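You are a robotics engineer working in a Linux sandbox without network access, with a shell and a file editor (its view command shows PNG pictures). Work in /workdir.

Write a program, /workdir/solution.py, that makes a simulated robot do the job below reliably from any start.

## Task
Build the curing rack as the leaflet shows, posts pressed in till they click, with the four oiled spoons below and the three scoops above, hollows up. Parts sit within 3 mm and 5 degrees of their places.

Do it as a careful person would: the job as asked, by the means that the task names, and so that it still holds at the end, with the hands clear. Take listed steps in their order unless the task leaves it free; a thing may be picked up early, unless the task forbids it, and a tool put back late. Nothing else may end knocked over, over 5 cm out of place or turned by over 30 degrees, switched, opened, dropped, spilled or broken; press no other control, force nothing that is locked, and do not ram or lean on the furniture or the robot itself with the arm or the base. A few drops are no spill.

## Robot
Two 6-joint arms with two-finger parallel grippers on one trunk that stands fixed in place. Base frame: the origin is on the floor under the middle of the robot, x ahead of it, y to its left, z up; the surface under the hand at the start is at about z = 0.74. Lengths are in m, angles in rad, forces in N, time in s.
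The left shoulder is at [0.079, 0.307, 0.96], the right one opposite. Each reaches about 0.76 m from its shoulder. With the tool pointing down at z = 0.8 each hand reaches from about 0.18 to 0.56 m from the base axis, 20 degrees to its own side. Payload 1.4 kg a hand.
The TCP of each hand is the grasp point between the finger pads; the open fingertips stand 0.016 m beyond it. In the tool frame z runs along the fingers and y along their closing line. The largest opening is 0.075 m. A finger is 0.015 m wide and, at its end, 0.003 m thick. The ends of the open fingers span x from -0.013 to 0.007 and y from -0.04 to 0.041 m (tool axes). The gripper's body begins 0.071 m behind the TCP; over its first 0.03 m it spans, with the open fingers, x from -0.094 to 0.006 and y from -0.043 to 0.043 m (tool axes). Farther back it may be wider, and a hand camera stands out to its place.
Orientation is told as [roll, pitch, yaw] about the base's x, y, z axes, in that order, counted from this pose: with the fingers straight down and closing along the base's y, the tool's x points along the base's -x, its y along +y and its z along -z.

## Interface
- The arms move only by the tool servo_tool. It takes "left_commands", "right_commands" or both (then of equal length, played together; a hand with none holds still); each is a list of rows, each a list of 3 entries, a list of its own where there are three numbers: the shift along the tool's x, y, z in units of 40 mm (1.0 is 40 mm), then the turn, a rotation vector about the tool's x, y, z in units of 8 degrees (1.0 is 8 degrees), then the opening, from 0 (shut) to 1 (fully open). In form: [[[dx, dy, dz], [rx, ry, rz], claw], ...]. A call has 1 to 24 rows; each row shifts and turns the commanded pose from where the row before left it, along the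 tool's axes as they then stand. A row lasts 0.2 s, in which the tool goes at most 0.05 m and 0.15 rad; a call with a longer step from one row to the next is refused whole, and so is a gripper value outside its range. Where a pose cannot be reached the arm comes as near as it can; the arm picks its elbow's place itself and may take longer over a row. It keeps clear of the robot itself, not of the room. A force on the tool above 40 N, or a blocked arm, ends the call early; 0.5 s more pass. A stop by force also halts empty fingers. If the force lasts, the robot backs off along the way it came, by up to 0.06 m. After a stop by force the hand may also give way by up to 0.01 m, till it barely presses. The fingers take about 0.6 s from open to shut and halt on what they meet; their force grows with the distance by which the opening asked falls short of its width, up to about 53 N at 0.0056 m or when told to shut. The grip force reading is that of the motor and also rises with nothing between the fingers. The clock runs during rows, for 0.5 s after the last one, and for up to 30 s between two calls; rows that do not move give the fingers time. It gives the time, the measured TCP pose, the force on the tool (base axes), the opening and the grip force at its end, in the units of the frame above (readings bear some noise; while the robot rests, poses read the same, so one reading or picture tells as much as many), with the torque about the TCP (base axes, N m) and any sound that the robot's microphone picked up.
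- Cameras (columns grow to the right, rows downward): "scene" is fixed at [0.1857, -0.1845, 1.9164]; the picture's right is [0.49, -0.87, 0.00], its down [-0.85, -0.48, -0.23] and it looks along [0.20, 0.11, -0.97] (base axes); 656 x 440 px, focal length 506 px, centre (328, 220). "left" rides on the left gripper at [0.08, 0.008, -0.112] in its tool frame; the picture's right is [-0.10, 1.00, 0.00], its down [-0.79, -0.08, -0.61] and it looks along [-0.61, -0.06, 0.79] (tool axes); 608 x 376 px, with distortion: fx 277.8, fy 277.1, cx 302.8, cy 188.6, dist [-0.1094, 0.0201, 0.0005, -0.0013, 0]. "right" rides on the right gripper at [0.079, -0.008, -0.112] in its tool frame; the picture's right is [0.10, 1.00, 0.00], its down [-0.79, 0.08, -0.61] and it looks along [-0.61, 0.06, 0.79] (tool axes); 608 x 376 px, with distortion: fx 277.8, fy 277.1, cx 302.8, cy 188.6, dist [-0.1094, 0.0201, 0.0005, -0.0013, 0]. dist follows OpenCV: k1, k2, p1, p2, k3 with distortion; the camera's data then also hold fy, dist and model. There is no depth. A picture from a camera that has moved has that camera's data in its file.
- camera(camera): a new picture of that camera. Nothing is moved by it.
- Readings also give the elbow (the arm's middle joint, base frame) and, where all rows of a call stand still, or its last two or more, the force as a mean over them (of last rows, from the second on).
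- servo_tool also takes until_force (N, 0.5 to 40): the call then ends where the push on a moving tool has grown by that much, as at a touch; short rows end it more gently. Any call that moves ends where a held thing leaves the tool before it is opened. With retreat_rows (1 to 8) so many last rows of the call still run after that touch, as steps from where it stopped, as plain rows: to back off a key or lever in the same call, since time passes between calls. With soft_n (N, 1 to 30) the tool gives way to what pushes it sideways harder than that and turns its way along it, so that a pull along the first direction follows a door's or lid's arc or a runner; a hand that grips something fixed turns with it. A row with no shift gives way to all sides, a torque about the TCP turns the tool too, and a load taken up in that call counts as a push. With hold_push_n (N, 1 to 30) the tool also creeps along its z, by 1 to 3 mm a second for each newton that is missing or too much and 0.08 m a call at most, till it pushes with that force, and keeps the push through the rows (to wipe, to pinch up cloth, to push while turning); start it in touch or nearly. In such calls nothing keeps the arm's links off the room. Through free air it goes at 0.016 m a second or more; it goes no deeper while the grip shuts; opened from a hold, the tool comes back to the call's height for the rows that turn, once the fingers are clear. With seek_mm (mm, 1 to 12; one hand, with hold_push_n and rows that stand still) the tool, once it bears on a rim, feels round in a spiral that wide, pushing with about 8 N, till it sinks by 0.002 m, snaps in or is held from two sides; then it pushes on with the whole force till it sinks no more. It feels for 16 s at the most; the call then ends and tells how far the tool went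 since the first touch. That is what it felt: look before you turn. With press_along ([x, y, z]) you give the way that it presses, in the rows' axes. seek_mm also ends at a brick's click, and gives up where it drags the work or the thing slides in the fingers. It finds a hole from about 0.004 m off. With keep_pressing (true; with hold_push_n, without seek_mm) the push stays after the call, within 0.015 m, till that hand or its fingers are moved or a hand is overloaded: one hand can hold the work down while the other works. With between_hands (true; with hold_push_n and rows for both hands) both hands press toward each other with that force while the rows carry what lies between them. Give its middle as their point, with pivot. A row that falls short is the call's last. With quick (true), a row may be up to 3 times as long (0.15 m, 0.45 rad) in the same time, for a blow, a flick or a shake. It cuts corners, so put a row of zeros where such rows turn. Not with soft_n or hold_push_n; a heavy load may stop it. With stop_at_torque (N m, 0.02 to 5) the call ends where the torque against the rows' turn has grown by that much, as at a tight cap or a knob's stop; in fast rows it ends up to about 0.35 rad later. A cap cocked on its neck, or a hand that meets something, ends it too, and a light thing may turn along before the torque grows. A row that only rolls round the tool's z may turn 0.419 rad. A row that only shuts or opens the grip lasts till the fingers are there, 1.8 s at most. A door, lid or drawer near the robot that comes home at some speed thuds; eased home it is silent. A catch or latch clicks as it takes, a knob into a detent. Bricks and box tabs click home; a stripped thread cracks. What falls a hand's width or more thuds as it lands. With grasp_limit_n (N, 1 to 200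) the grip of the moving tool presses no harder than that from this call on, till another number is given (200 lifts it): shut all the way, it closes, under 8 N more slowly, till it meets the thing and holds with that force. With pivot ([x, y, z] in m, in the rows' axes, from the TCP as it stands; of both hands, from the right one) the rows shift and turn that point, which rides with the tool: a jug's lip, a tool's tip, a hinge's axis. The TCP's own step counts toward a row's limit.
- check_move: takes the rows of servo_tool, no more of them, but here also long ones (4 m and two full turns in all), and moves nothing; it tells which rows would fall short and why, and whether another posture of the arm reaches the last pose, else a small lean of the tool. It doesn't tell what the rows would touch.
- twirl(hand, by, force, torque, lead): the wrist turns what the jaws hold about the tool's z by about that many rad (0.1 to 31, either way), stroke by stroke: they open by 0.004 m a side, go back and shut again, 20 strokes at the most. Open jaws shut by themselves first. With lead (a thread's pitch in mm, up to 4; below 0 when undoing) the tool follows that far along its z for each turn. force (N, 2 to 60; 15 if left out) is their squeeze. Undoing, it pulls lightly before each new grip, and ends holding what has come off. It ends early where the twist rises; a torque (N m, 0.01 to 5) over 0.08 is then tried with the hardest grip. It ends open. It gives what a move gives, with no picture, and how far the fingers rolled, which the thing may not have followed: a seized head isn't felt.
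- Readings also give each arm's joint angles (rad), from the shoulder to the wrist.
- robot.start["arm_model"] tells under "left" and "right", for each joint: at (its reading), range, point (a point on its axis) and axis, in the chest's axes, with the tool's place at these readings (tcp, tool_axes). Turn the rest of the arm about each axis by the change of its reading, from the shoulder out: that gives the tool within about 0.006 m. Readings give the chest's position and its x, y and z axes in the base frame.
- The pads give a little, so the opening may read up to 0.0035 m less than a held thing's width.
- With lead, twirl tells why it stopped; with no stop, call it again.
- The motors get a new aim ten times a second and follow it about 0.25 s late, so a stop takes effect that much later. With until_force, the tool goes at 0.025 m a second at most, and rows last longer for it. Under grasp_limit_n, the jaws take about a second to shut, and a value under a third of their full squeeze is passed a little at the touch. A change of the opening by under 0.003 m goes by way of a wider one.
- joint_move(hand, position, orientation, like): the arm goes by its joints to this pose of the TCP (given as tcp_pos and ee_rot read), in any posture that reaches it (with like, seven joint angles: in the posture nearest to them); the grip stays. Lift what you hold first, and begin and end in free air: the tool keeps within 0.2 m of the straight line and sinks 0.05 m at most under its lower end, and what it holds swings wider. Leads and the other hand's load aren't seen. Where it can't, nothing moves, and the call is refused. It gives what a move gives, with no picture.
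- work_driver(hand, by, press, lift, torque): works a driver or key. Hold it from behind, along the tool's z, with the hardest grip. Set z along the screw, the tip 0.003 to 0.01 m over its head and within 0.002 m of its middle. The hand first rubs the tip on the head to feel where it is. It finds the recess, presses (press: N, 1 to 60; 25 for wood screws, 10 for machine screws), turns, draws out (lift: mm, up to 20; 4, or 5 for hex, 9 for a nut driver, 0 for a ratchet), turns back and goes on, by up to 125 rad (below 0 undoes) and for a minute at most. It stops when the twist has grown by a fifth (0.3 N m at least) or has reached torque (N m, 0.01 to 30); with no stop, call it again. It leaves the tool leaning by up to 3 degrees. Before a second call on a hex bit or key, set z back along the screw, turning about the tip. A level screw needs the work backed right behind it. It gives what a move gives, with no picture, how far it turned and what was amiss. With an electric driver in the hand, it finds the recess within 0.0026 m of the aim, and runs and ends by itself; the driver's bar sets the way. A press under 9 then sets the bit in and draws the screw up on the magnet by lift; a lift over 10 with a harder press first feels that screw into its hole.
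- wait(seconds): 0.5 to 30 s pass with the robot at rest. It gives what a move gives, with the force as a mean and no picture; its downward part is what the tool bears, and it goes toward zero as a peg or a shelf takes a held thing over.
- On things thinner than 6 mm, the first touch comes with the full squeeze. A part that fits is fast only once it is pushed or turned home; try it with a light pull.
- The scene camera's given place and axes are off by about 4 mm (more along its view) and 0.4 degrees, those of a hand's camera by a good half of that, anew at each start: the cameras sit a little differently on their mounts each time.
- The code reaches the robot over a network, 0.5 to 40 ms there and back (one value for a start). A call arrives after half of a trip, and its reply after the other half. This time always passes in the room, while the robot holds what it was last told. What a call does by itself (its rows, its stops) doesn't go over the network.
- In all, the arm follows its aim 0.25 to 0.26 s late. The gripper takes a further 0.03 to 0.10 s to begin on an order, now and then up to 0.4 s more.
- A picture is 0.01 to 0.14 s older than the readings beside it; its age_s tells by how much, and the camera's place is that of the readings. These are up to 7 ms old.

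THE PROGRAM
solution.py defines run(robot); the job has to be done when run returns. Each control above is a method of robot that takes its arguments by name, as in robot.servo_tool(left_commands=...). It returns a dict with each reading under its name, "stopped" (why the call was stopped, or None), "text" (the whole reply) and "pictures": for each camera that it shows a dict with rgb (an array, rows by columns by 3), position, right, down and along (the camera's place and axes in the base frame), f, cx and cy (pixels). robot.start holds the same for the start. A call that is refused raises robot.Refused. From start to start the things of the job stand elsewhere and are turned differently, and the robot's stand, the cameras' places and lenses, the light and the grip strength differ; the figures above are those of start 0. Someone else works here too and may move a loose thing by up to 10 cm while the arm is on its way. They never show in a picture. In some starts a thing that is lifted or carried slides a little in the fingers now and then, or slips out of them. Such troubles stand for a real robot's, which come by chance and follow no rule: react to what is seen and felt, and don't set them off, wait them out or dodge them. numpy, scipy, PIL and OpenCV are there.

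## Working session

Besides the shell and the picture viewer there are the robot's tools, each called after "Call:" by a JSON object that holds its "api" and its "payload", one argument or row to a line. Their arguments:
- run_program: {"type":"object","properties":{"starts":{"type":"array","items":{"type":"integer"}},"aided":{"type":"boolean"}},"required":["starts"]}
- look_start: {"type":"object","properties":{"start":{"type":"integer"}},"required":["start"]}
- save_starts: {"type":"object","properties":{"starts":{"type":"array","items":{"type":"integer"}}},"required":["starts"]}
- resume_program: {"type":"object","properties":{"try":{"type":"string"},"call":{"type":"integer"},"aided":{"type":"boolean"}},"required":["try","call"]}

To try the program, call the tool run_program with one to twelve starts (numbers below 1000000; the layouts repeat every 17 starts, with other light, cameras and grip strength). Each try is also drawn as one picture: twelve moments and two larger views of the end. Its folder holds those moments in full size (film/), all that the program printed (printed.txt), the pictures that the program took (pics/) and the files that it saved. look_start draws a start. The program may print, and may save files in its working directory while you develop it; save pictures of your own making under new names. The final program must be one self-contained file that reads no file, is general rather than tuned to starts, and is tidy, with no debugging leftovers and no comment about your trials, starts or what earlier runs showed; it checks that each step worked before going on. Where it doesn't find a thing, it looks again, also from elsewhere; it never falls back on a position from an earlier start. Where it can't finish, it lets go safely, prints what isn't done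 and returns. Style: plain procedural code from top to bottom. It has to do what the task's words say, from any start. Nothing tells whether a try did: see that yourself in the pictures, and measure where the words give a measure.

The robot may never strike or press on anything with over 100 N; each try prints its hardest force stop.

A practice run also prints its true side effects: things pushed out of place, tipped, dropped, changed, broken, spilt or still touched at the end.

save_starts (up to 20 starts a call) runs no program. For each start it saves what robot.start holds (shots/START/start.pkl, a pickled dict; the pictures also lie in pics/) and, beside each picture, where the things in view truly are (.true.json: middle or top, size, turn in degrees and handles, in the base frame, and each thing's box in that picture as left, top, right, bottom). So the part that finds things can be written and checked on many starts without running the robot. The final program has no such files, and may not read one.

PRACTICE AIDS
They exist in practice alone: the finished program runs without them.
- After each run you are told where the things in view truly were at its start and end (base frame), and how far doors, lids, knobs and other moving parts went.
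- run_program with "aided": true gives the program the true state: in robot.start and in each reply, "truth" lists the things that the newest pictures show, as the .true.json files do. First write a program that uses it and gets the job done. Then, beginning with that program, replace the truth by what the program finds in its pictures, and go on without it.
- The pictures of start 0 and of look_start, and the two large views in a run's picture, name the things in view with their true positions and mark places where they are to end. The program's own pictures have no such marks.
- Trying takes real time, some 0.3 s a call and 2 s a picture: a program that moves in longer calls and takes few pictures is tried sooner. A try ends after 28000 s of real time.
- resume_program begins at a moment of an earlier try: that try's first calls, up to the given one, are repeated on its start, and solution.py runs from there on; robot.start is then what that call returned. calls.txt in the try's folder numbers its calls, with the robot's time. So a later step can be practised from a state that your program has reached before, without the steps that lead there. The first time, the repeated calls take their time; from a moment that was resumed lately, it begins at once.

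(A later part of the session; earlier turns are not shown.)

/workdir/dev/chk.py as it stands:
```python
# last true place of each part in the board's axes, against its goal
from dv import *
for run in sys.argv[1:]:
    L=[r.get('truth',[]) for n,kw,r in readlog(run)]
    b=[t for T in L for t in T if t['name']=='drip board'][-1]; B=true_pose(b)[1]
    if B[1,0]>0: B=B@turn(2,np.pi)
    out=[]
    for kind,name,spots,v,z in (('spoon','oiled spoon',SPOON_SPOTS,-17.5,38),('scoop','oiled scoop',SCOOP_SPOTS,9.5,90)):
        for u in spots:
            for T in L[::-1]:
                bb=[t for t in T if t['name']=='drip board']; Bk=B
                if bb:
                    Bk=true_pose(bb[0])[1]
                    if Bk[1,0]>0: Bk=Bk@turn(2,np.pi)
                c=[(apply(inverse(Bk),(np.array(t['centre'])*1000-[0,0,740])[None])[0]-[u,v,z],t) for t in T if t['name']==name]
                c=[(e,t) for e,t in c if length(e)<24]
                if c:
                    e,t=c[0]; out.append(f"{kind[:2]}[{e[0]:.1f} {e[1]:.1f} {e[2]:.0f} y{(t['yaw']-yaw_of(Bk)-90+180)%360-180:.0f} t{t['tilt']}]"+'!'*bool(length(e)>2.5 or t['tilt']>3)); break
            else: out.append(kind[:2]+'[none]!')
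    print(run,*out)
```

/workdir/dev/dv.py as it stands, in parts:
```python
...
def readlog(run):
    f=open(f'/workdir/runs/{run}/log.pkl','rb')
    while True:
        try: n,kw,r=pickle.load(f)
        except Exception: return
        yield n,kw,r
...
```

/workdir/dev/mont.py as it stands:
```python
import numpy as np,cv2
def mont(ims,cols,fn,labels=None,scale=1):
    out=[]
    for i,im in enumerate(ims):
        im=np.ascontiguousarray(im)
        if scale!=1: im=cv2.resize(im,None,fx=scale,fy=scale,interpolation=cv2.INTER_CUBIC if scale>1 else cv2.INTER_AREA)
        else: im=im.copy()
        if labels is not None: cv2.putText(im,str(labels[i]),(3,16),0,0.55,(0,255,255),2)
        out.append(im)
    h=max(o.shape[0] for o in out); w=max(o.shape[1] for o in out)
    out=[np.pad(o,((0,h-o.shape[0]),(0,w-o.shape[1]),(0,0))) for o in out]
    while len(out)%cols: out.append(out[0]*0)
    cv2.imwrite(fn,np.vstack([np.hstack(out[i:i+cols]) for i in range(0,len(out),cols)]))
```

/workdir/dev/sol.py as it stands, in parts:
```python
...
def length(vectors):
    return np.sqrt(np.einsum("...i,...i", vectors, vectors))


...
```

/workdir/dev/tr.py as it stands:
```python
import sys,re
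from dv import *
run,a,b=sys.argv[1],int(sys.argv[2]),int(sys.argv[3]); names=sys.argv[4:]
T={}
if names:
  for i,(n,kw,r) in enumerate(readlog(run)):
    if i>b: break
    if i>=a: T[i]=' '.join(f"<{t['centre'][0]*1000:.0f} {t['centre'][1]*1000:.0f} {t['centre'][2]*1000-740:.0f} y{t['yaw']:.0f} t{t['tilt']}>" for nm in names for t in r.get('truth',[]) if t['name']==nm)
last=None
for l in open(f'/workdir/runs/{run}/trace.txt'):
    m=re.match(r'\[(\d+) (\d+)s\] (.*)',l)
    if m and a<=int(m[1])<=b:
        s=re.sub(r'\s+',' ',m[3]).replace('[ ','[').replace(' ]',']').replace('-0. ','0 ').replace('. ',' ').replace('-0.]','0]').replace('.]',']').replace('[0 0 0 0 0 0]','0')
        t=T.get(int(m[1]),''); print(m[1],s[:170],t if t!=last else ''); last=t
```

Call:
{"api": "run_program", "payload": {
  "starts": [119,120,122,123,125,127,128,131,132,133,134,135],
  "aided": true
}}

```text
start 119: the program ran to its end; ended at 1290 s after 893 calls; force stops 0; side effects: none; picture: runs/021_start119/film.png
truly, at the start (base frame, m): drip board middle [0.487, -0.06, 0.749], turned -93.0 degrees; spacer middle [0.269, -0.098, 0.753], turned 81.0 degrees; spacer middle [0.599, 0.026, 0.753], turned -175.0 degrees; spacer middle [0.264, -0.38, 0.753], turned -153.0 degrees; spacer middle [0.362, 0.068, 0.753], turned 31.0 degrees; spoon handle comb middle [0.426, -0.603, 0.751], turned 179.0 degrees; spoon bowl comb middle [0.323, -0.102, 0.751], turned 87.0 degrees; oiled spoon middle [0.372, 0.439, 0.746], turned -3.0 degrees; oiled spoon middle [0.381, 0.303, 0.76], turned 30.0 degrees; oiled spoon middle [0.387, 0.214, 0.76], turned 9.0 degrees; oiled spoon middle [0.369, 0.127, 0.759], turned -1.0 degrees; scoop handle comb middle [0.521,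 -0.305, 0.751], turned -13.0 degrees; scoop bowl comb middle [0.434, -0.406, 0.751], turned 0.0 degrees; oiled scoop middle [0.616, 0.366, 0.764], turned 22.0 degrees; oiled scoop middle [0.676, 0.237, 0.76], turned 177.0 degrees; oiled scoop middle [0.611, 0.161, 0.764], turned -5.0 degrees
truly, at the end (base frame, m): drip board middle [0.487, -0.06, 0.749], turned -93.0 degrees; spacer middle [0.442, -0.181, 0.793], turned -21.0 degrees; spacer middle [0.52, -0.185, 0.793], turned 59.0 degrees; spoon handle comb middle [0.448, -0.059, 0.769], turned -93.0 degrees; spoon bowl comb middle [0.526, -0.062, 0.769], turned 87.0 degrees; oiled spoon middle [0.473, 0.016, 0.778], turned -2.0 degrees; oiled spoon middle [0.47, -0.034, 0.778], turned -3.0 degrees; oiled spoon middle [0.469, -0.084, 0.778], turned -2.0 degrees; oiled spoon middle [0.466, -0.134, 0.778], turned -2.0 degrees; scoop handle comb middle [0.447, -0.059, 0.817], turned 87.0 degrees; scoop bowl comb middle [0.525, -0.063, 0.817], turned 88.0 degrees; oiled scoop middle [0.501, 0.005, 0.83], turned -5.0 degrees; oiled scoop middle [0.494, -0.126, 0.83], turned -4.0 degrees; oiled scoop middle [0.497, -0.06, 0.83], turned -3.0 degrees; rack post middle [0.52, -0.184, 0.795], turned -137.0 degrees; rack post middle [0.454, 0.064, 0.795], turned -108.0 degrees
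The rack is built.
cpu 108 calls 893 looks 218

start 120: the program ran to its end; ended at 1638 s after 1058 calls; force stops 0; side effects: none; picture: runs/021_start120/film.png
truly, at the start (base frame, m): drip board middle [0.446, 0.019, 0.749], turned 89.0 degrees; spacer middle [0.248, 0.139, 0.753], turned 26.0 degrees; spacer middle [0.301, 0.068, 0.753], turned -133.0 degrees; spacer middle [0.279, -0.064, 0.753], turned -4.0 degrees; spacer middle [0.306, 0.008, 0.753], turned 15.0 degrees; spoon handle comb middle [0.452, -0.328, 0.751], turned -8.0 degrees; spoon bowl comb middle [0.351, -0.183, 0.751], turned -4.0 degrees; oiled spoon middle [0.317, 0.484, 0.755], turned -162.0 degrees; oiled spoon middle [0.304, 0.372, 0.76], turned 2.0 degrees; oiled spoon middle [0.311, 0.302, 0.76], turned -3.0 degrees; oiled spoon middle [0.307, 0.233, 0.76], turned -3.0 degrees; scoop handle comb middle [0.356, -0.247, 0.751], turned 4.0 degrees; scoop bowl comb middle [0.39, -0.511, 0.751], turned -10.0 degrees; oiled scoop middle [0.559, 0.486, 0.75], turned -78.0 degrees; oiled scoop middle [0.593, 0.342, 0.75], turned -89.0 degrees; oiled scoop middle [0.487, 0.225, 0.764], turned -1.0 degrees
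truly, at the end (base frame, m): drip board middle [0.447, 0.019, 0.749], turned 89.0 degrees; spacer middle [0.489, 0.141, 0.793], turned -20.0 degrees; spacer middle [0.405, -0.103, 0.793], turned -89.0 degrees; spacer middle [0.483, -0.104, 0.793], turned 39.0 degrees; spacer middle [0.411, 0.142, 0.793], turned -60.0 degrees; spoon handle comb middle [0.408, 0.02, 0.769], turned 89.0 degrees; spoon bowl comb middle [0.486, 0.019, 0.769], turned 89.0 degrees; oiled spoon middle [0.428, -0.055, 0.778], turned -1.0 degrees; oiled spoon middle [0.43, 0.045, 0.778], turned -1.0 degrees; oiled spoon middle [0.428, -0.004, 0.778], turned -1.0 degrees; oiled spoon middle [0.431, 0.095, 0.778], turned -1.0 degrees; scoop handle comb middle [0.408, 0.019, 0.817], turned 89.0 degrees; scoop bowl comb middle [0.486, 0.02, 0.817], turned 89.0 degrees; oiled scoop middle [0.605, 0.544, 0.749], turned -137.0 degrees; oiled scoop middle [0.454, -0.046, 0.83], turned -2.0 degrees; oiled scoop middle [0.456, 0.02, 0.83], turned -1.0 degrees
These steps are not done: scoop.
cpu 182 calls 1058 looks 256

start 122: the program ran to its end; ended at 1085 s after 766 calls; force stops 0; side effects: none; picture: runs/021_start122/film.png
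truly, at the start (base frame, m): drip board middle [0.43, -0.017, 0.749], turned 83.0 degrees; spacer middle [0.239, 0.021, 0.753], turned -51.0 degrees; spacer middle [0.254, -0.062, 0.753], turned 50.0 degrees; spacer middle [0.276, -0.13, 0.753], turned -121.0 degrees; spacer middle [0.3, 0.109, 0.753], turned 4.0 degrees; spoon handle comb middle [0.34, -0.313, 0.751], turned -3.0 degrees; spoon bowl comb middle [0.38, -0.195, 0.751], turned 0.0 degrees; oiled spoon middle [0.338, 0.468, 0.751], turned 58.0 degrees; oiled spoon middle [0.318, 0.352, 0.76], turned 0.0 degrees; oiled spoon middle [0.318, 0.283, 0.76], turned 0.0 degrees; oiled spoon middle [0.319, 0.214, 0.76], turned 0.0 degrees; scoop handle comb middle [0.398, -0.251, 0.751], turned 0.0 degrees; scoop bowl comb middle [0.341, -0.361, 0.751], turned 2.0 degrees; oiled scoop middle [0.53, 0.516, 0.75], turned -12.0 degrees; oiled scoop middle [0.503, 0.355, 0.764], turned 4.0 degrees; oiled scoop middle [0.508, 0.264, 0.764], turned 4.0 degrees
truly, at the end (base frame, m): drip board middle [0.431, -0.016, 0.749], turned 83.0 degrees; spacer middle [0.454, -0.143, 0.793], turned -25.0 degrees; spacer middle [0.484, 0.1, 0.793], turned 12.0 degrees; spacer middle [0.377, -0.134, 0.793], turned -84.0 degrees; spoon handle comb middle [0.392, -0.012, 0.769], turned 83.0 degrees; spoon bowl comb middle [0.469, -0.021, 0.769], turned 83.0 degrees; oiled spoon middle [0.404, -0.089, 0.778], turned -7.0 degrees; oiled spoon middle [0.416, 0.011, 0.778], turned -7.0 degrees; oiled spoon middle [0.41, -0.039, 0.778], turned -6.0 degrees; oiled spoon middle [0.422, 0.061, 0.778], turned -7.0 degrees; scoop handle comb middle [0.391, -0.012, 0.817], turned 83.0 degrees; scoop bowl comb middle [0.469, -0.021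, 0.817], turned 83.0 degrees; oiled scoop middle [0.447, 0.048, 0.83], turned -7.0 degrees; oiled scoop middle [0.431, -0.083, 0.83], turned -7.0 degrees; oiled scoop middle [0.439, -0.016, 0.83], turned -7.0 degrees; rack post middle [0.454, -0.143, 0.795], turned -142.0 degrees
The rack is built.
cpu 83 calls 766 looks 189

start 123: the program ran to its end; ended at 1456 s after 1032 calls; force stops 0; side effects: none; picture: runs/021_start123/film.png
truly, at the start (base frame, m): drip board middle [0.493, -0.038, 0.749], turned 96.0 degrees; spacer middle [0.273, 0.044, 0.753], turned -132.0 degrees; spacer middle [0.349, -0.009, 0.753], turned -115.0 degrees; spacer middle [0.358, 0.064, 0.753], turned -115.0 degrees; spacer middle [0.334, -0.095, 0.753], turned 170.0 degrees; spoon handle comb middle [0.432, -0.354, 0.751], turned -3.0 degrees; spoon bowl comb middle [0.398, -0.219, 0.751], turned 1.0 degrees; oiled spoon middle [0.32, 0.372, 0.76], turned -179.0 degrees; oiled spoon middle [0.355, 0.311, 0.76], turned -3.0 degrees; oiled spoon middle [0.351, 0.242, 0.76], turned -3.0 degrees; oiled spoon middle [0.348, 0.173, 0.76], turned -3.0 degrees; scoop handle comb middle [0.454, -0.29, 0.751], turned -8.0 degrees; scoop bowl comb middle [0.45, -0.412, 0.751], turned 1.0 degrees; oiled scoop middle [0.611, 0.411, 0.75], turned -86.0 degrees; oiled scoop middle [0.438, 0.466, 0.75], turned 171.0 degrees; oiled scoop middle [0.529, 0.285, 0.764], turned 155.0 degrees
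truly, at the end (base frame, m): drip board middle [0.493, -0.038, 0.749], turned 96.0 degrees; spacer middle [0.544, -0.155, 0.793], turned 107.0 degrees; spacer middle [0.52, 0.088, 0.793], turned 143.0 degrees; spacer middle [0.442, 0.081, 0.793], turned -157.0 degrees; spacer middle [0.466, -0.164, 0.793], turned -127.0 degrees; spoon handle comb middle [0.454, -0.041, 0.769], turned 96.0 degrees; spoon bowl comb middle [0.532, -0.033, 0.769], turned 96.0 degrees; oiled spoon middle [0.482, -0.114, 0.778], turned 5.0 degrees; oiled spoon middle [0.478, -0.065, 0.778], turned 6.0 degrees; oiled spoon middle [0.473, -0.014, 0.778], turned 6.0 degrees; oiled spoon middle [0.468, 0.035, 0.778], turned 6.0 degrees; scoop handle comb middle [0.453, -0.042, 0.817], turned 96.0 degrees; scoop bowl comb middle [0.53, -0.034, 0.817], turned 96.0 degrees; oiled scoop middle [0.496, 0.029, 0.83], turned 6.0 degrees; oiled scoop middle [0.508, -0.102, 0.83], turned 5.0 degrees; oiled scoop middle [0.503, -0.036, 0.83], turned 5.0 degrees
The rack is built.
cpu 116 calls 1032 looks 242

start 125: the program ran to its end; ended at 1347 s after 910 calls; force stops 0; side effects: none; picture: runs/021_start125/film.png
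truly, at the start (base frame, m): drip board middle [0.492, 0.034, 0.749], turned -91.0 degrees; spacer middle [0.314, 0.229, 0.753], turned 162.0 degrees; spacer middle [0.387, 0.165, 0.753], turned 89.0 degrees; spacer middle [0.276, 0.013, 0.753], turned -103.0 degrees; spacer middle [0.284, -0.038, 0.753], turned -21.0 degrees; spoon handle comb middle [0.442, -0.263, 0.751], turned -4.0 degrees; spoon bowl comb middle [0.428, -0.148, 0.751], turned 1.0 degrees; oiled spoon middle [0.293, 0.473, 0.746], turned -90.0 degrees; oiled spoon middle [0.432, 0.425, 0.76], turned -2.0 degrees; oiled spoon middle [0.429, 0.356, 0.76], turned -2.0 degrees; oiled spoon middle [0.427, 0.287, 0.76], turned -2.0 degrees; scoop handle comb middle [0.414, -0.193, 0.751], turned -2.0 degrees; scoop bowl comb middle [0.493, -0.318, 0.751], turned -2.0 degrees; oiled scoop middle [0.691, 0.478, 0.75], turned -118.0 degrees; oiled scoop middle [0.598, 0.369, 0.764], turned -4.0 degrees; oiled scoop middle [0.587, 0.477, 0.758], turned -77.0 degrees
truly, at the end (base frame, m): drip board middle [0.493, 0.034, 0.749], turned -91.0 degrees; spacer middle [0.534, 0.155, 0.793], turned -89.0 degrees; spacer middle [0.455, 0.158, 0.793], turned 71.0 degrees; spacer middle [0.53, -0.088, 0.793], turned 105.0 degrees; spacer middle [0.451, -0.088, 0.793], turned 26.0 degrees; spoon handle comb middle [0.454, 0.035, 0.769], turned 89.0 degrees; spoon bowl comb middle [0.532, 0.034, 0.769], turned -91.0 degrees; oiled spoon middle [0.473, -0.041, 0.778], turned -1.0 degrees; oiled spoon middle [0.476, 0.06, 0.778], turned 0.0 degrees; oiled spoon middle [0.475, 0.01, 0.778], turned 0.0 degrees; oiled spoon middle [0.477, 0.11, 0.778], turned -1.0 degrees; scoop handle comb middle [0.453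, 0.036, 0.817], turned 89.0 degrees; scoop bowl comb middle [0.532, 0.034, 0.817], turned 89.0 degrees; oiled scoop middle [0.502, 0.101, 0.83], turned -1.0 degrees; oiled scoop middle [0.501, -0.03, 0.83], turned -1.0 degrees; oiled scoop middle [0.501, 0.036, 0.83], turned -1.0 degrees
The rack is built.
cpu 108 calls 910 looks 205

start 127: the program ran to its end; ended at 1353 s after 908 calls; force stops 0; side effects: none; picture: runs/021_start127/film.png
truly, at the start (base frame, m): drip board middle [0.473, 0.036, 0.749], turned -87.0 degrees; spacer middle [0.331, 0.073, 0.753], turned 139.0 degrees; spacer middle [0.587, 0.063, 0.753], turned -110.0 degrees; spacer middle [0.34, -0.049, 0.753], turned -13.0 degrees; spacer middle [0.267, 0.108, 0.753], turned -179.0 degrees; spoon handle comb middle [0.457, -0.25, 0.751], turned -4.0 degrees; spoon bowl comb middle [0.434, -0.144, 0.751], turned 0.0 degrees; oiled spoon middle [0.341, 0.548, 0.746], turned -175.0 degrees; oiled spoon middle [0.354, 0.397, 0.76], turned 2.0 degrees; oiled spoon middle [0.357, 0.328, 0.76], turned 2.0 degrees; oiled spoon middle [0.36, 0.259, 0.76], turned 2.0 degrees; scoop handle comb middle [0.495, -0.191, 0.751], turned 1.0 degrees; scoop bowl comb middle [0.427, -0.303, 0.751], turned 2.0 degrees; oiled scoop middle [0.571, 0.584, 0.75], turned -70.0 degrees; oiled scoop middle [0.591, 0.43, 0.755], turned -94.0 degrees; oiled scoop middle [0.538, 0.302, 0.764], turned -2.0 degrees
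truly, at the end (base frame, m): drip board middle [0.474, 0.037, 0.749], turned -87.0 degrees; spacer middle [0.507, 0.161, 0.793], turned 83.0 degrees; spacer middle [0.44, -0.086, 0.793], turned 180.0 degrees; spacer middle [0.519, -0.083, 0.793], turned 140.0 degrees; spoon handle comb middle [0.435, 0.035, 0.769], turned 93.0 degrees; spoon bowl comb middle [0.513, 0.039, 0.769], turned -87.0 degrees; oiled spoon middle [0.459, -0.039, 0.778], turned 3.0 degrees; oiled spoon middle [0.457, 0.011, 0.778], turned 3.0 degrees; oiled spoon middle [0.454, 0.062, 0.778], turned 3.0 degrees; oiled spoon middle [0.452, 0.111, 0.778], turned 4.0 degrees; scoop handle comb middle [0.434, 0.036, 0.817], turned 93.0 degrees; scoop bowl comb middle [0.513, 0.04, 0.817], turned 93.0 degrees; oiled scoop middle [0.482, 0.039, 0.83], turned 3.0 degrees; oiled scoop middle [0.479, 0.104, 0.83], turned 2.0 degrees; oiled scoop middle [0.487, -0.027, 0.83], turned 2.0 degrees; rack post middle [0.519, -0.083, 0.795], turned -117.0 degrees
The rack is built.
cpu 115 calls 908 looks 220

start 128: the program ran to its end; ended at 1240 s after 865 calls; force stops 0; side effects: none; picture: runs/021_start128/film.png
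truly, at the start (base frame, m): drip board middle [0.375, 0.005, 0.749], turned -89.0 degrees; spacer middle [0.501, 0.103, 0.753], turned 133.0 degrees; spacer middle [0.255, 0.076, 0.753], turned 147.0 degrees; spacer middle [0.25, -0.116, 0.753], turned 114.0 degrees; spacer middle [0.572, -0.025, 0.753], turned 179.0 degrees; spoon handle comb middle [0.386, -0.256, 0.751], turned -6.0 degrees; spoon bowl comb middle [0.36, -0.167, 0.751], turned -1.0 degrees; oiled spoon middle [0.32, 0.471, 0.75], turned 71.0 degrees; oiled spoon middle [0.317, 0.342, 0.76], turned -3.0 degrees; oiled spoon middle [0.313, 0.273, 0.76], turned -3.0 degrees; oiled spoon middle [0.31, 0.204, 0.76], turned -3.0 degrees; scoop handle comb middle [0.207, -0.368, 0.751], turned 92.0 degrees; scoop bowl comb middle [0.527, -0.531, 0.751], turned -178.0 degrees; oiled scoop middle [0.588, 0.456, 0.758], turned -10.0 degrees; oiled scoop middle [0.587, 0.376, 0.758], turned -1.0 degrees; oiled scoop middle [0.564, 0.259, 0.765], turned 13.0 degrees
truly, at the end (base frame, m): drip board middle [0.375, 0.005, 0.749], turned -89.0 degrees; spacer middle [0.335, 0.127, 0.793], turned 86.0 degrees; spacer middle [0.413, 0.127, 0.793], turned 59.0 degrees; spacer middle [0.415, -0.118, 0.793], turned 143.0 degrees; spacer middle [0.337, -0.118, 0.793], turned -123.0 degrees; spoon handle comb middle [0.336, 0.004, 0.769], turned 91.0 degrees; spoon bowl comb middle [0.414, 0.005, 0.769], turned 91.0 degrees; oiled spoon middle [0.358, 0.08, 0.778], turned 2.0 degrees; oiled spoon middle [0.358, 0.031, 0.778], turned 1.0 degrees; oiled spoon middle [0.357, -0.02, 0.778], turned 1.0 degrees; oiled spoon middle [0.358, -0.07, 0.778], turned 1.0 degrees; scoop handle comb middle [0.336, 0.005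, 0.817], turned 91.0 degrees; scoop bowl comb middle [0.414, 0.005, 0.817], turned -89.0 degrees; oiled scoop middle [0.385, -0.06, 0.83], turned 1.0 degrees; oiled scoop middle [0.385, 0.006, 0.83], turned 0.0 degrees; oiled scoop middle [0.385, 0.071, 0.83], turned 1.0 degrees
The rack is built.
cpu 105 calls 865 looks 210

start 131: the program ran to its end; ended at 1492 s after 1036 calls; force stops 0; side effects: none; picture: runs/021_start131/film.png
truly, at the start (base frame, m): drip board middle [0.516, -0.023, 0.749], turned -89.0 degrees; spacer middle [0.353, 0.119, 0.753], turned -175.0 degrees; spacer middle [0.312, -0.081, 0.753], turned -156.0 degrees; spacer middle [0.3, 0.021, 0.753], turned -178.0 degrees; spacer middle [0.34, -0.025, 0.753], turned -47.0 degrees; spoon handle comb middle [0.395, -0.312, 0.751], turned 2.0 degrees; spoon bowl comb middle [0.43, -0.195, 0.751], turned 0.0 degrees; oiled spoon middle [0.324, 0.476, 0.76], turned -5.0 degrees; oiled spoon middle [0.354, 0.386, 0.76], turned -8.0 degrees; oiled spoon middle [0.345, 0.318, 0.76], turned -8.0 degrees; oiled spoon middle [0.345, 0.233, 0.76], turned -19.0 degrees; scoop handle comb middle [0.423, -0.242, 0.751], turned -4.0 degrees; scoop bowl comb middle [0.465, -0.398, 0.751], turned -8.0 degrees; oiled scoop middle [0.526, 0.478, 0.755], turned -81.0 degrees; oiled scoop middle [0.646, 0.375, 0.75], turned -78.0 degrees; oiled scoop middle [0.519, 0.285, 0.756], turned -115.0 degrees
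truly, at the end (base frame, m): drip board middle [0.517, -0.023, 0.749], turned -89.0 degrees; spacer middle [0.476, 0.099, 0.793], turned 121.0 degrees; spacer middle [0.48, -0.146, 0.793], turned -108.0 degrees; spacer middle [0.559, -0.145, 0.793], turned -162.0 degrees; spacer middle [0.553, 0.1, 0.793], turned -76.0 degrees; spoon handle comb middle [0.478, -0.024, 0.769], turned 91.0 degrees; spoon bowl comb middle [0.556, -0.022, 0.769], turned 91.0 degrees; oiled spoon middle [0.499, -0.048, 0.778], turned 2.0 degrees; oiled spoon middle [0.5, -0.098, 0.778], turned 1.0 degrees; oiled spoon middle [0.499, 0.002, 0.778], turned 2.0 degrees; oiled spoon middle [0.498, 0.052, 0.778], turned 2.0 degrees; scoop handle comb middle [0.478, -0.024, 0.817], turned 91.0 degrees; scoop bowl comb middle [0.555, -0.022, 0.817], turned 92.0 degrees; oiled scoop middle [0.528, -0.088, 0.83], turned 0.0 degrees; oiled scoop middle [0.524, 0.044, 0.83], turned 1.0 degrees; oiled scoop middle [0.525, -0.022, 0.83], turned 0.0 degrees
The rack is built.
cpu 114 calls 1036 looks 247

start 132: the program ran to its end; ended at 2257 s after 1501 calls; force stops 0; side effects: none; picture: runs/021_start132/film.png
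truly, at the start (base frame, m): drip board middle [0.472, 0.036, 0.749], turned -82.0 degrees; spacer middle [0.319, 0.081, 0.753], turned 180.0 degrees; spacer middle [0.305, 0.136, 0.753], turned 41.0 degrees; spacer middle [0.235, 0.095, 0.753], turned 112.0 degrees; spacer middle [0.344, 0.009, 0.753], turned 170.0 degrees; spoon handle comb middle [0.397, -0.253, 0.751], turned -1.0 degrees; spoon bowl comb middle [0.345, -0.164, 0.751], turned 2.0 degrees; oiled spoon middle [0.308, 0.489, 0.76], turned -6.0 degrees; oiled spoon middle [0.301, 0.421, 0.76], turned -6.0 degrees; oiled spoon middle [0.293, 0.352, 0.76], turned -6.0 degrees; oiled spoon middle [0.286, 0.283, 0.76], turned -6.0 degrees; scoop handle comb middle [0.431, -0.211, 0.751], turned 0.0 degrees; scoop bowl comb middle [0.366, -0.34, 0.751], turned 3.0 degrees; oiled scoop middle [0.48, 0.558, 0.758], turned 29.0 degrees; oiled scoop middle [0.507, 0.446, 0.756], turned -81.0 degrees; oiled scoop middle [0.511, 0.325, 0.764], turned 7.0 degrees
truly, at the end (base frame, m): drip board middle [0.472, 0.037, 0.749], turned -82.0 degrees; spacer middle [0.451, -0.089, 0.793], turned 176.0 degrees; spacer middle [0.529, -0.078, 0.793], turned 28.0 degrees; spacer middle [0.414, 0.154, 0.793], turned 117.0 degrees; spoon handle comb middle [0.432, 0.032, 0.769], turned 98.0 degrees; spoon bowl comb middle [0.511, 0.042, 0.769], turned 98.0 degrees; oiled spoon middle [0.46, -0.04, 0.779], turned 1.0 degrees; oiled spoon middle [0.454, 0.012, 0.78], turned 16.0 degrees; oiled spoon middle [0.443, 0.11, 0.778], turned 8.0 degrees; oiled spoon middle [0.446, 0.06, 0.779], turned 12.0 degrees; scoop handle comb middle [0.353, 0.009, 0.751], turned 96.0 degrees; scoop bowl comb middle [0.512, 0.043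, 0.817], turned -81.0 degrees; oiled scoop middle [0.479, 0.038, 0.818], turned 8.0 degrees; oiled scoop middle [0.447, -0.024, 0.791], turned 27.0 degrees; oiled scoop middle [0.49, -0.026, 0.824], turned 6.0 degrees; rack post middle [0.45, -0.089, 0.795], turned -97.0 degrees
These steps are not done: scoop.
cpu 220 calls 1501 looks 360

start 133: the program ran to its end; ended at 1381 s after 948 calls; force stops 0; side effects: none; picture: runs/021_start133/film.png
truly, at the start (base frame, m): drip board middle [0.416, 0.044, 0.749], turned -93.0 degrees; spacer middle [0.302, 0.187, 0.753], turned -152.0 degrees; spacer middle [0.296, 0.138, 0.753], turned -72.0 degrees; spacer middle [0.241, 0.179, 0.753], turned 43.0 degrees; spacer middle [0.565, -0.004, 0.753], turned -80.0 degrees; spoon handle comb middle [0.347, -0.302, 0.751], turned 179.0 degrees; spoon bowl comb middle [0.336, -0.17, 0.751], turned 4.0 degrees; oiled spoon middle [0.316, 0.541, 0.76], turned -174.0 degrees; oiled spoon middle [0.334, 0.447, 0.76], turned -3.0 degrees; oiled spoon middle [0.232, 0.018, 0.746], turned 77.0 degrees; oiled spoon middle [0.327, 0.309, 0.76], turned -3.0 degrees; scoop handle comb middle [0.378, -0.243, 0.751], turned -4.0 degrees; scoop bowl comb middle [0.39, -0.478, 0.751], turned -12.0 degrees; oiled scoop middle [0.535, 0.54, 0.75], turned -27.0 degrees; oiled scoop middle [0.492, 0.415, 0.75], turned 98.0 degrees; oiled scoop middle [0.561, 0.206, 0.75], turned 89.0 degrees
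truly, at the end (base frame, m): drip board middle [0.416, 0.044, 0.749], turned -93.0 degrees; spacer middle [0.382, 0.168, 0.793], turned -171.0 degrees; spacer middle [0.45, -0.08, 0.793], turned -149.0 degrees; spacer middle [0.46, 0.165, 0.793], turned 10.0 degrees; spacer middle [0.372, -0.075, 0.793], turned -145.0 degrees; spoon handle comb middle [0.377, 0.046, 0.769], turned -92.0 degrees; spoon bowl comb middle [0.454, 0.043, 0.769], turned 87.0 degrees; oiled spoon middle [0.396, 0.02, 0.778], turned -3.0 degrees; oiled spoon middle [0.398, 0.071, 0.778], turned -3.0 degrees; oiled spoon middle [0.396, -0.03, 0.778], turned -3.0 degrees; oiled spoon middle [0.402, 0.121, 0.778], turned -3.0 degrees; scoop handle comb middle [0.377, 0.045, 0.817], turned 88.0 degrees; scoop bowl comb middle [0.455, 0.043, 0.817], turned 88.0 degrees; oiled scoop middle [0.423, -0.021, 0.83], turned -2.0 degrees; oiled scoop middle [0.424, 0.044, 0.83], turned -4.0 degrees; oiled scoop middle [0.427, 0.111, 0.83], turned -3.0 degrees
The rack is built.
cpu 112 calls 948 looks 225

start 134: the program ran to its end; ended at 1480 s after 1017 calls; force stops 0; side effects: none; picture: runs/021_start134/film.png
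truly, at the start (base frame, m): drip board middle [0.436, 0.135, 0.749], turned -91.0 degrees; spacer middle [0.233, 0.237, 0.753], turned 171.0 degrees; spacer middle [0.233, 0.196, 0.753], turned -1.0 degrees; spacer middle [0.308, 0.013, 0.753], turned -39.0 degrees; spacer middle [0.552, 0.191, 0.753], turned 38.0 degrees; spoon handle comb middle [0.383, -0.147, 0.751], turned 1.0 degrees; spoon bowl comb middle [0.356, -0.035, 0.751], turned 0.0 degrees; oiled spoon middle [0.303, 0.642, 0.754], turned -141.0 degrees; oiled spoon middle [0.31, 0.528, 0.76], turned 6.0 degrees; oiled spoon middle [0.317, 0.459, 0.76], turned 6.0 degrees; oiled spoon middle [0.324, 0.39, 0.76], turned 6.0 degrees; scoop handle comb middle [0.383, -0.095, 0.751], turned -4.0 degrees; scoop bowl comb middle [0.412, -0.395, 0.751], turned -174.0 degrees; oiled scoop middle [0.595, 0.625, 0.75], turned -123.0 degrees; oiled scoop middle [0.492, 0.519, 0.754], turned -90.0 degrees; oiled scoop middle [0.509, 0.41, 0.764], turned -1.0 degrees
truly, at the end (base frame, m): drip board middle [0.436, 0.135, 0.749], turned -91.0 degrees; spacer middle [0.399, 0.259, 0.793], turned 96.0 degrees; spacer middle [0.477, 0.257, 0.793], turned -75.0 degrees; spacer middle [0.395, 0.015, 0.793], turned -87.0 degrees; spacer middle [0.472, 0.013, 0.793], turned -22.0 degrees; spoon handle comb middle [0.397, 0.137, 0.769], turned 89.0 degrees; spoon bowl comb middle [0.475, 0.134, 0.769], turned -91.0 degrees; oiled spoon middle [0.419, 0.211, 0.778], turned -1.0 degrees; oiled spoon middle [0.418, 0.161, 0.778], turned -1.0 degrees; oiled spoon middle [0.417, 0.111, 0.778], turned -1.0 degrees; oiled spoon middle [0.417, 0.061, 0.778], turned -1.0 degrees; scoop handle comb middle [0.396, 0.137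, 0.817], turned -91.0 degrees; scoop bowl comb middle [0.475, 0.135, 0.817], turned -91.0 degrees; oiled scoop middle [0.443, 0.07, 0.83], turned -1.0 degrees; oiled scoop middle [0.446, 0.136, 0.83], turned -2.0 degrees; oiled scoop middle [0.447, 0.202, 0.83], turned -1.0 degrees
The rack is built.
cpu 113 calls 1017 looks 236

start 135: the program ran to its end; ended at 1401 s after 962 calls; force stops 0; side effects: none; picture: runs/021_start135/film.png
truly, at the start (base frame, m): drip board middle [0.48, -0.05, 0.749], turned -90.0 degrees; spacer middle [0.334, -0.097, 0.753], turned 110.0 degrees; spacer middle [0.267, -0.302, 0.753], turned -14.0 degrees; spacer middle [0.283, -0.063, 0.753], turned -83.0 degrees; spacer middle [0.287, -0.163, 0.753], turned 74.0 degrees; spoon handle comb middle [0.43, -0.357, 0.751], turned 0.0 degrees; spoon bowl comb middle [0.429, -0.231, 0.751], turned 2.0 degrees; oiled spoon middle [0.356, 0.452, 0.746], turned 22.0 degrees; oiled spoon middle [0.454, 0.327, 0.76], turned -28.0 degrees; oiled spoon middle [0.421, 0.266, 0.76], turned -28.0 degrees; oiled spoon middle [0.389, 0.205, 0.76], turned -28.0 degrees; scoop handle comb middle [0.473, -0.296, 0.751], turned 178.0 degrees; scoop bowl comb middle [0.45, -0.438, 0.751], turned 5.0 degrees; oiled scoop middle [0.644, 0.422, 0.754], turned 97.0 degrees; oiled scoop middle [0.73, 0.251, 0.75], turned -74.0 degrees; oiled scoop middle [0.618, 0.166, 0.754], turned 96.0 degrees
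truly, at the end (base frame, m): drip board middle [0.48, -0.05, 0.749], turned -90.0 degrees; spacer middle [0.518, -0.173, 0.793], turned 159.0 degrees; spacer middle [0.44, -0.173, 0.793], turned 108.0 degrees; spacer middle [0.44, 0.072, 0.793], turned -110.0 degrees; spacer middle [0.519, 0.072, 0.793], turned 66.0 degrees; spoon handle comb middle [0.44, -0.05, 0.769], turned 90.0 degrees; spoon bowl comb middle [0.518, -0.05, 0.769], turned 90.0 degrees; oiled spoon middle [0.463, -0.125, 0.778], turned 0.0 degrees; oiled spoon middle [0.463, -0.025, 0.778], turned 0.0 degrees; oiled spoon middle [0.464, 0.025, 0.778], turned 0.0 degrees; oiled spoon middle [0.462, -0.075, 0.778], turned 0.0 degrees; scoop handle comb middle [0.44, -0.051, 0.817], turned -90.0 degrees; scoop bowl comb middle [0.518, -0.051, 0.817], turned 90.0 degrees; oiled scoop middle [0.489, -0.049, 0.83], turned -1.0 degrees; oiled scoop middle [0.49, 0.015, 0.83], turned -2.0 degrees; oiled scoop middle [0.49, -0.116, 0.83], turned -2.0 degrees
The rack is built.
cpu 126 calls 962 looks 226
```

```bash
cd /workdir/dev; python3 ov.py 021_start120 021_start132; python3 chk.py $(cd ../runs; ls -d 021_*) 2>&1 | cut -c1-260
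```

```text
== 021_start120 SURVEY missing [] | 36 pos:r40 snap [0.2 0.2]F | 71 pos:r30 snap [0.2 0.3]F | 103 pos:r9 snap [0.5 0.5]F | 141 pos:r11 snap [0.4 0.6]F i (312s) | 203 spobowcom:r20 [0.4 0.1]F i (362s) | 238 spohancom:r10 [0.2 0.3]F i (415s) | 277 spo:l4 T[1.2 1.3] | 302 spo:r10 [0.1 0.4] | 332 spo:l10 [1 0.4] | 365 spo:l10 [0.5 0.4] | 409 spo:l10 [0.5 0.6] i (674s) | 472 spa:l0 [0.7 0.2]F | 498 spa:l0 [0.4 0.1]F | 526 spa:r10 [1.2 0.6]F | 556 spa:r0 [1 0.3]F i (830s) i (839s) | 593 scobowcom:r30 [0.8 0.1]F i (900s) | 636 scohancom:r10 [0.9 0.4]F i (956s) | 680 sco:l26s6 FORGET@708:scoop T[1.6 0 ] ASIDE ID3-> [] | 719 sco:l32s2 FORGET@729:scoop !pick ID3-> [] | 743 sco:r1 T[0.6 1.5] | 767 sco:r20 STOP@783 FORGET@783:scoop !pick ID3-> [] | 793 sco:r20 [0.8 0.1] | 842 sco:l44s9 FORGET@858:scoop LEAVE@860 !pick ID3-> [] | 869 sco:l36s26 FORGET@883:scoop LEAVE@885 ASIDE ID3-> [] | 894 sco:l37s12 FORGET@897:scoop !pick ID3-> [scoop] ID19-> [] | 957 sco:l30 [1.2 0.3] | 997 PLAN NONE scoop | 1003 PLAN NONE scoop | 1010 PLAN NONE scoop | 1018 PLAN NONE scoop | 1026 PLAN NONE scoop | 1033 PLAN NONE scoop | 1040 PLAN NONE scoop | 1048 PLAN NONE scoop FAILED
== 021_start132 SURVEY missing [] | 36 pos:r40 snap [0.1 0 ]F | 78 pos:r30 snap [0.9 1 ]F | 117 pos:r20 snap [0.3 0.4]F | 153 pos:r10 snap [0.6 0.4]F i (308s) | 194 spobowcom:l38 STOP@210 BACK_OFF@211 FORGET@211:spoon !travel !put ID3-> [] | 233 spobowcom:r12 T[1.3 0.2] | 258 spobowcom:l20 [0.5 0.1]F i (476s) | 297 spohancom:r10 [0.5 0.2]F i (530s) | 333 spo:l20 STOP@347 BACK_OFF@348 FORGET@348:spoon !travel !put ID3-> [] | 357 spo:l20 [0.4 0.9] | 441 spo:l11 [0.1 0.5] | 470 spo:l0 [0.9 0.7] | 501 spo:l10 [0.3 0.5] i (802s) | 537 spa:l0 [0.8 0.1]F | 565 spa:l10 [0.1 0.3]F | 593 spa:r12 [0.4 0.2]F | 623 spa:r0 [0.7 0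 ]F i (971s) i (983s) | 663 scobowcom:r25 [1.4 0.3]F i (1056s) | 720 scohancom:r20 [0 0.]F i (1112s) | 761 sco:l13s2 FORGET@786:scoop T[1.7 0 ] ASIDE ID3-> [] | 797 sco:r20 [1.6 0.5] | 831 sco:l20 !line_up !lay !put FORGET@889:scoop FORGET@890:scoop T[1.1 0 ] ASIDE ID6-> [scoop] ID22-> [] | 960 sco:l30 [0.9 0 ] | 1033 sco:l20 FORGET@1044:scoop !pick ID3-> [] i | 1060 sco:r35 [5.6 10.7] i | 1098 sco:r24 [6.2 13.1] i | 1136 sco:r46 [1 0.] | 1184 sco:l20 [0.4 0 ] i | 1226 sco:r26 [1.4 2.9] i | 1266 sco:l44 !pick i | 1282 sco:r26s10 T[0.9 0.6] | 1307 sco:r20 [1 0.] i | 1372 sco:r24s6 !pick i | 1386 sco:r40s22 FORGET@1400:scoop LEAVE@1403 !pick ID3-> [] i | 1419 sco:l47 [0.6 0 ] i | 1488 sco:r31s12 !pick FAILED
021_start119 sp[-0.2 -0.5 0 y1 t0] sp[-0.1 -0.8 0 y0 t0] sp[-0.1 0.8 0 y1 t0] sp[-0.0 0.4 0 y1 t0] sc[0.4 1.1 0 y-2 t0] sc[-0.5 0.5 0 y0 t0] sc[-0.5 0.9 0 y-1 t0]
021_start120 sp[-0.7 0.2 0 y0 t0] sp[-0.7 0.0 0 y0 t0] sp[-1.7 -1.1 0 y0 t0] sp[-0.7 -0.2 0 y0 t0] sc[none]! sc[-1.2 -0.5 0 y0 t0] sc[-1.1 -1.4 0 y-1 t0]
021_start122 sp[-0.3 -0.8 0 y0 t0] sp[0.0 -0.7 0 y0 t0] sp[0.4 -0.5 0 y1 t0] sp[0.7 -0.4 0 y0 t0] sc[0.5 -1.4 0 y0 t0] sc[-1.0 -1.6 0 y0 t0] sc[0.5 -1.3 0 y0 t0]
021_start123 sp[-0.2 0.3 0 y0 t0] sp[-1.0 0.1 0 y0 t0] sp[0.3 -0.2 0 y0 t0] sp[-0.6 -1.4 0 y-1 t0] sc[-0.3 0.5 0 y0 t0] sc[-0.9 0.7 0 y-1 t0] sc[-0.8 -1.3 0 y-1 t0]
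021_start125 sp[-0.7 0.2 0 y0 t0] sp[-0.7 0.0 0 y1 t0] sp[-0.7 -0.1 0 y1 t0] sp[0.3 -1.2 0 y0 t0] sc[-1.1 -1.7 0 y0 t0] sc[-2.1 -1.5 0 y0 t0]! sc[-2.1 -0.4 0 y0 t0]
021_start127 sp[-0.0 -0.6 0 y1 t0] sp[-1.0 -1.2 0 y0 t0] sp[0.1 -0.8 0 y0 t0] sp[0.1 -1.5 0 y0 t0] sc[-0.6 -1.0 0 y-1 t0] sc[-1.6 -1.4 0 y0 t0] sc[-1.4 0.1 0 y-1 t0]
021_start128 sp[-0.3 1.8 0 y1 t0] sp[-1.3 1.0 0 y0 t0] sp[-0.3 -0.9 0 y0 t0] sp[-0.3 -0.8 0 y0 t0] sc[0.2 1.7 0 y0 t0] sc[-0.8 0.5 0 y-1 t0] sc[-0.8 -0.6 0 y0 t0]
021_start131 sp[-0.3 -0.2 0 y1 t0] sp[-0.3 -0.1 0 y1 t0] sp[-0.3 -0.9 0 y1 t0] sp[-0.3 -0.8 0 y0 t0] sc[-0.9 -1.3 0 y0 t0] sc[-0.9 -1.5 0 y-1 t0] sc[-0.8 0.4 0 y-1 t0]
021_start132 sp[-1.3 -1.1 0 y0 t0] sp[-1.4 -5.0 1 y4 t11]! sp[-2.7 -3.8 2 y8 t23]! sp[-0.4 -5.1 1 y-7 t9]! sc[none]! sc[-0.0 -2.4 -12 y0 t32]! sc[-1.1 -0.4 -6 y-2 t17]!
021_start133 sp[-1.2 -0.5 0 y0 t0] sp[-1.0 -1.9 0 y0 t0] sp[0.0 -1.2 0 y0 t0] sp[-0.1 1.4 0 y0 t0] sc[-1.5 -2.0 0 y0 t0]! sc[-0.4 -1.5 0 y-1 t0] sc[-1.5 0.9 0 y1 t0]
021_start134 sp[-0.7 -0.8 0 y0 t0] sp[-0.7 -1.0 0 y0 t0] sp[-0.7 -1.1 0 y0 t0] sp[-0.7 -0.2 0 y0 t0] sc[-1.2 0.3 0 y0 t0] sc[-1.2 0.5 0 y-1 t0] sc[-1.1 -1.4 0 y0 t0]
021_start135 sp[0.0 1.5 0 y0 t0] sp[0.0 0.5 0 y0 t0] sp[0.0 -0.5 0 y0 t0] sp[0.0 0.5 0 y0 t0] sc[1.0 0.5 0 y-2 t0] sc[-1.0 -0.5 0 y-1 t0] sc[0.0 0.5 0 y-2 t0]
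```

```bash
cd /workdir/dev; python3 tr.py 021_start132 720 761 'scoop handle comb'; python3 tr.py 021_start132 194 233 'spoon bowl comb' | head -24; python3 tr.py 021_start132 333 357 | head -24
```

```text
720  look right tool [-0.5 0.7 -0.7 -0.2 -0.1 0] scoop bowl comb [-0.1 0 0 0 0 0] <459 -219 11 y0 t0>
720  inspect None 
720 STEP scoop bowl comb True [1.4 0.3] 
720  leans [-0.2 -0.3] [1.8 0.1] 0 
720 PLAN scoop handle comb [0 -39 66] right at [424.9 -208.1 18.4] tilt 20 pinch [0 0 9] w 28.0 cost 0.6 skew 0 roll 0 
722  travel right [424.9 -208.1 52.1] True err [3.1 -0.4 -1] 
723  look right tool [-0.2 0.7 0 -0.1 0 -0.1] scoop handle comb 0 
724  slide [424.9 -208.2 47.1] err [1.3 -1.2 -0.2] [0.4 -0.3 -0.1] F [-2.6 -1.3 2.1] 
725  slide [424.9 -208.1 18.4] err [-2.6 -1.5 0] [0.4 0.9 -0.1] F [-2.3 0.6 2.7] 
726  look right tool [0 -0.1 -0.1 0 0 -0.1] scoop handle comb 0 
727  settle [-2.6 -1.6 0] -> [-0.9 -1 0] [-0.3 0.9 0.1] n 1 e2.02 
728  claw 0 -> 21.8 <459 -213 11 y-1 t0>
729  slide [423.9 -208.6 21.3] err [0.7 0.4 -1.9] [-0.1 -0.1 -0.1] F [-3.6 -1.2 -1.1] <459 -213 12 y-1 t0>
730  slide [423.9 -208.6 52.5] err [-0.9 -0.3 -4.2] [0 0.2 0] F [-0.2 -0.1 -5] <457 -213 40 y-1 t0>
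731  look right tool [0.8 -0.8 0.7 0.1 0.2 0.1] scoop handle comb 0 
731  pick True 
733  travel right [428.4 31.6 136.4] True err [0 -0.5 -0.8] <430 59 128 y97 t0>
734  look right tool [-0.5 0.5 0.1 -0.1 0 0] scoop handle comb 0 board [0.3 0 -0.1 0 0 0] 
739  settle [-0.7 0.8 9.4] -> [0.2 -0.3 -1.2] [-0.4 0.2 -0.1] n 5 e0.98 <430 58 117 y97 t1>
740  look right tool [-0.2 0.2 0.2 0 0 0] scoop handle comb 0 board [0.1 0 0 0 0 0] 
740  line_up True 
745  lower [0 0.1 12.7] -> [1.8 2.6 -2.6] [1.5 0.3 0.1] F [8.9 7 3.4] <431 61 105 y98 t6>
746  look right tool [-1 0.4 0.7 -0.1 -0.2 0.1] scoop handle comb 0 board [0.1 -0.1 0 0 0 0] 
746  feel 28.6 of 38 [2.3 -2.4 25.5 0 -1.5 0.1] 
750  lower [2.1 2.6 9.5] -> [0.4 1.6 0.4] [1.1 0.4 0.3] F [-6.5 -4.4 2.9] <430 60 99 y98 t10>
751  look right tool [-1.2 -0.2 -0.7 0 -0.4 0.1] scoop handle comb 0 board 0 
751  feel 19.0 of 38 [1.6 -0.6 16.4 0.3 -1.2 0.3] 
751  engage True 
752  slide [428.3 31.3 84.3] err [-0.5 0.8 2.7] [-0.7 -0.7 -0.2] F [1.1 0.1 8.7] <430 59 89 y98 t16>
753  look right tool [-0.6 -0.9 -1.7 0 -0.5 0.1] scoop handle comb 0 board 0 
753  feel 4.3 of 38 [1 0.6 2.7 0.5 -0.8 0.5] 
753  thread True 
754  claw 31.7 -> 31.5 
755  slide [428.8 25.8 85.4] err [0.2 -6.3 -2.7] [-0.3 1.6 0.3] F [-5.4 -3.9 0.5] 
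756  slide [428.8 25.8 123.4] err [-2.6 -7.5 -8.3] [-0.9 2 0.4] F [-0.2 0.5 -3.4] 
757  look right tool [0.8 0.4 0.8 -0.2 0.1 0.2] scoop handle comb 0 board [0.2 -0.5 0 0 0 0.1] 
757  put True scoop handle comb board [0 -39 66] off [0 0] fast 
760  travel right [425 0 190] True err [0.2 0.2 3.9] 
761  look right tool [-1 -0.2 -0.1 0 -0.2 0.1] scoop handle comb 0 
761  inspect None 
761 STEP scoop handle comb True [0 0] 
761 PLAN scoop [66 9.5 80] left at [504.7 401.1 39] tilt 13 pinch [51.2 11 20] w 12.0 cost 21.4 skew 2 roll -6 
194  look right tool [0.6 -0.3 0.9 -0.1 0.1 0.2] post 0 post [0 0 0 0 -0.1 0] post [-0.1 0 0.2 0.1 0 0] post 0 <345 -164 11 y2 t0>
194  inspect None 
194 STEP post True [0.2 0.2] [0.8 0.9] [0.3 0.2] [0.5 0.2] 
194  leans [-0.3 -0.4] [0.2 -0.1] 0 
194 PLAN spoon bowl comb [0 39 18] left at [394.2 -159.4 17.8] tilt 38 pinch [60 0 9] w 28.0 cost 6.1 skew 0 roll 0 
196  travel right [220 -430 280] True err [-1.4 -0.8 0.8] 
199  travel left [394.1 -159.5 52.2] True err [-1.4 0.8 -3.8] 
200  look left tool [0.1 -2.1 -1.5 0.3 -0.1 0.1] spoon bowl comb [0.1 0.2 0 0 0 0] 
201  slide [394.2 -159.3 47.2] err [-0.3 2.2 -3.6] [-0.4 0.3 0] F [6.2 -12.3 -2.1] 
202  slide [394.3 -159.2 17.8] err [1.8 -0.5 6.6] [-0.1 0 -0.4] F [-4 5.4 2.5] 
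203  look left tool [0.1 -0.9 -1 0.1 0 0] spoon bowl comb [0.1 0 0 0 0 0] 
205  settle [1.2 -1.5 7.3] -> [1 0.9 -1.1] [-0.2 -0.8 0.5] n 2 e0.93 
206  claw 0 -> 21.7 <345 -165 11 y2 t0>
207  slide [395.9 -158.5 20] err [3.1 -2.2 0.3] [0.2 -0.2 -0.4] F [-3.8 7.4 1.3] <348 -167 14 y2 t1>
208  slide [395.9 -158.5 51.2] err [1.3 -0.5 -8.1] [-0.3 0.1 0.1] F [2.1 -4.3 -4.6] <347 -164 35 y2 t1>
209  look left tool [1.5 0.5 1.2 -0.1 0.1 0.2] spoon bowl comb [1.1 0.3 0.2 0 -0.1 -0.3] <347 -164 36 y2 t1>
209  pick True 
210  STOPPED stopped in row 10 (left hand): the held thing left the tool; the commanded pose is now the measured one <376 -177 11 y5 t0>
211  slide [408.2 -156.3 149.5] err [3.8 -2.7 4.1] [-0.3 -1.6 -1.9] F [-8.3 12.6 -1.9] 
211  back_off None 
211  FORGET spoon bowl comb [357.2 -148.9 139.5] 
211  travel left [512.2 -8.2 135] False err [-100.2 -150.7 18.6] 
211  put False spoon bowl comb board [0 39 18] off [272.2 70.9]  
213  travel left [470 0 130] True err [0.7 -2.7 6.2] 
333  look right tool [0.1 -0.4 0 0.1 0 0] spoon handle comb [0 -0.1 -0.1 0 0 0] 
333  inspect None 
333 STEP spoon handle comb True [0.4 0.2] 
333 PLAN spoon [75 -17.5 32] left at [306.2 490.7 31.5] tilt 20 pinch [11 0 6] w 26.0 cost 3.0 skew 0 roll 3 
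335  travel right [220 -430 280] True err [-0.3 -1.9 -0.3] 
337  travel left [305.8 489.7 56.3] True err [0.2 -0.9 -0.9] 
338  look left tool [0.5 -0.1 -0.6 0 0 -0.1] spoon [0.1 0.1 0 -0.2 0 -0.1] 
339  slide [305.9 490 51.3] err [0.9 -0.5 0.1] [-0.2 -0.1 0] F [-3.8 -3.4 1.8] 
340  slide [306.3 490.9 31.5] err [1.6 0.4 1] [-0.1 -0.3 0.3] F [0.1 -0.5 3.2] 
341  look left tool [-0.4 -0.4 -0.1 0 0 0] spoon [0 0.1 0 -0.1 0 0] 
342  settle [1.8 -0.2 1.2] -> [0.5 0.2 0.2] [0.2 -0.3 -0.3] n 1 e2.30 
343  claw 0 -> 20.7 
344  slide [307.1 490.6 33.9] err [0.5 -0.3 -2.6] [0 -0.1 0] F [1.6 3 -1.5] 
345  slide [307.1 490.6 65.1] err [-0.6 0.6 -3.5] [0 0.1 0] F [0.8 -0.2 -5.1] 
346  look left tool [0.1 -0.5 0.2 0.1 0 0.1] spoon [0 -0.1 0.5 1.4 0.9 0.1] 
346  pick True 
347  STOPPED stopped in row 9 (left hand): the held thing left the tool; the commanded pose is now the measured one 
348  slide [422.2 380.9 102.8] err [2.2 2.4 -0.4] [0.4 -1.1 2.1] F [7.1 3.1 -1.2] 
348  back_off None 
348  FORGET spoon [416 384.4 85.6] 
348  travel left [467.6 -35 71.9] False err [-43.2 418.3 30.5] 
348  put False spoon board [75 -17.5 32] off [426.5 14.1]  
350  travel left [470 350 190] True err [0.7 1.1 1.7] 
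351  look left tool [-0.8 0 -0.8 -0.1 -0.2 0] 
```

```bash
cd /workdir/dev; cat lk.py; python3 lk.py 021_start132 723 731 740 751 757 761; python3 - <<'E'
from dv import *
last=None
for i,(n,kw,r) in enumerate(readlog('021_start132')):
    if i>730: break
    for t in r.get('truth',[]):
        if t['name']=='scoop handle comb' and (last is None or length(np.array(t['centre'])-last)>.002): last=np.array(t['centre']); print(i,n,t['centre'],t['yaw'])
E
```

```text
import sys,cv2; from mont import mont
run=sys.argv[1]; ns=sys.argv[2:]
ims=[cv2.imread(f'../runs/{run}/lk/{n}.jpg') for n in ns]
mont(ims,2 if len(ns)<5 else 3,'../v/a.png',ns,1 if len(ns)<5 else .66)
0 start [0.431, -0.211, 0.751] 0.0
236 servo_tool [0.46, -0.22, 0.751] 0.0
728 servo_tool [0.459, -0.213, 0.751] -1.0
730 servo_tool [0.457, -0.213, 0.78] -1.0
```

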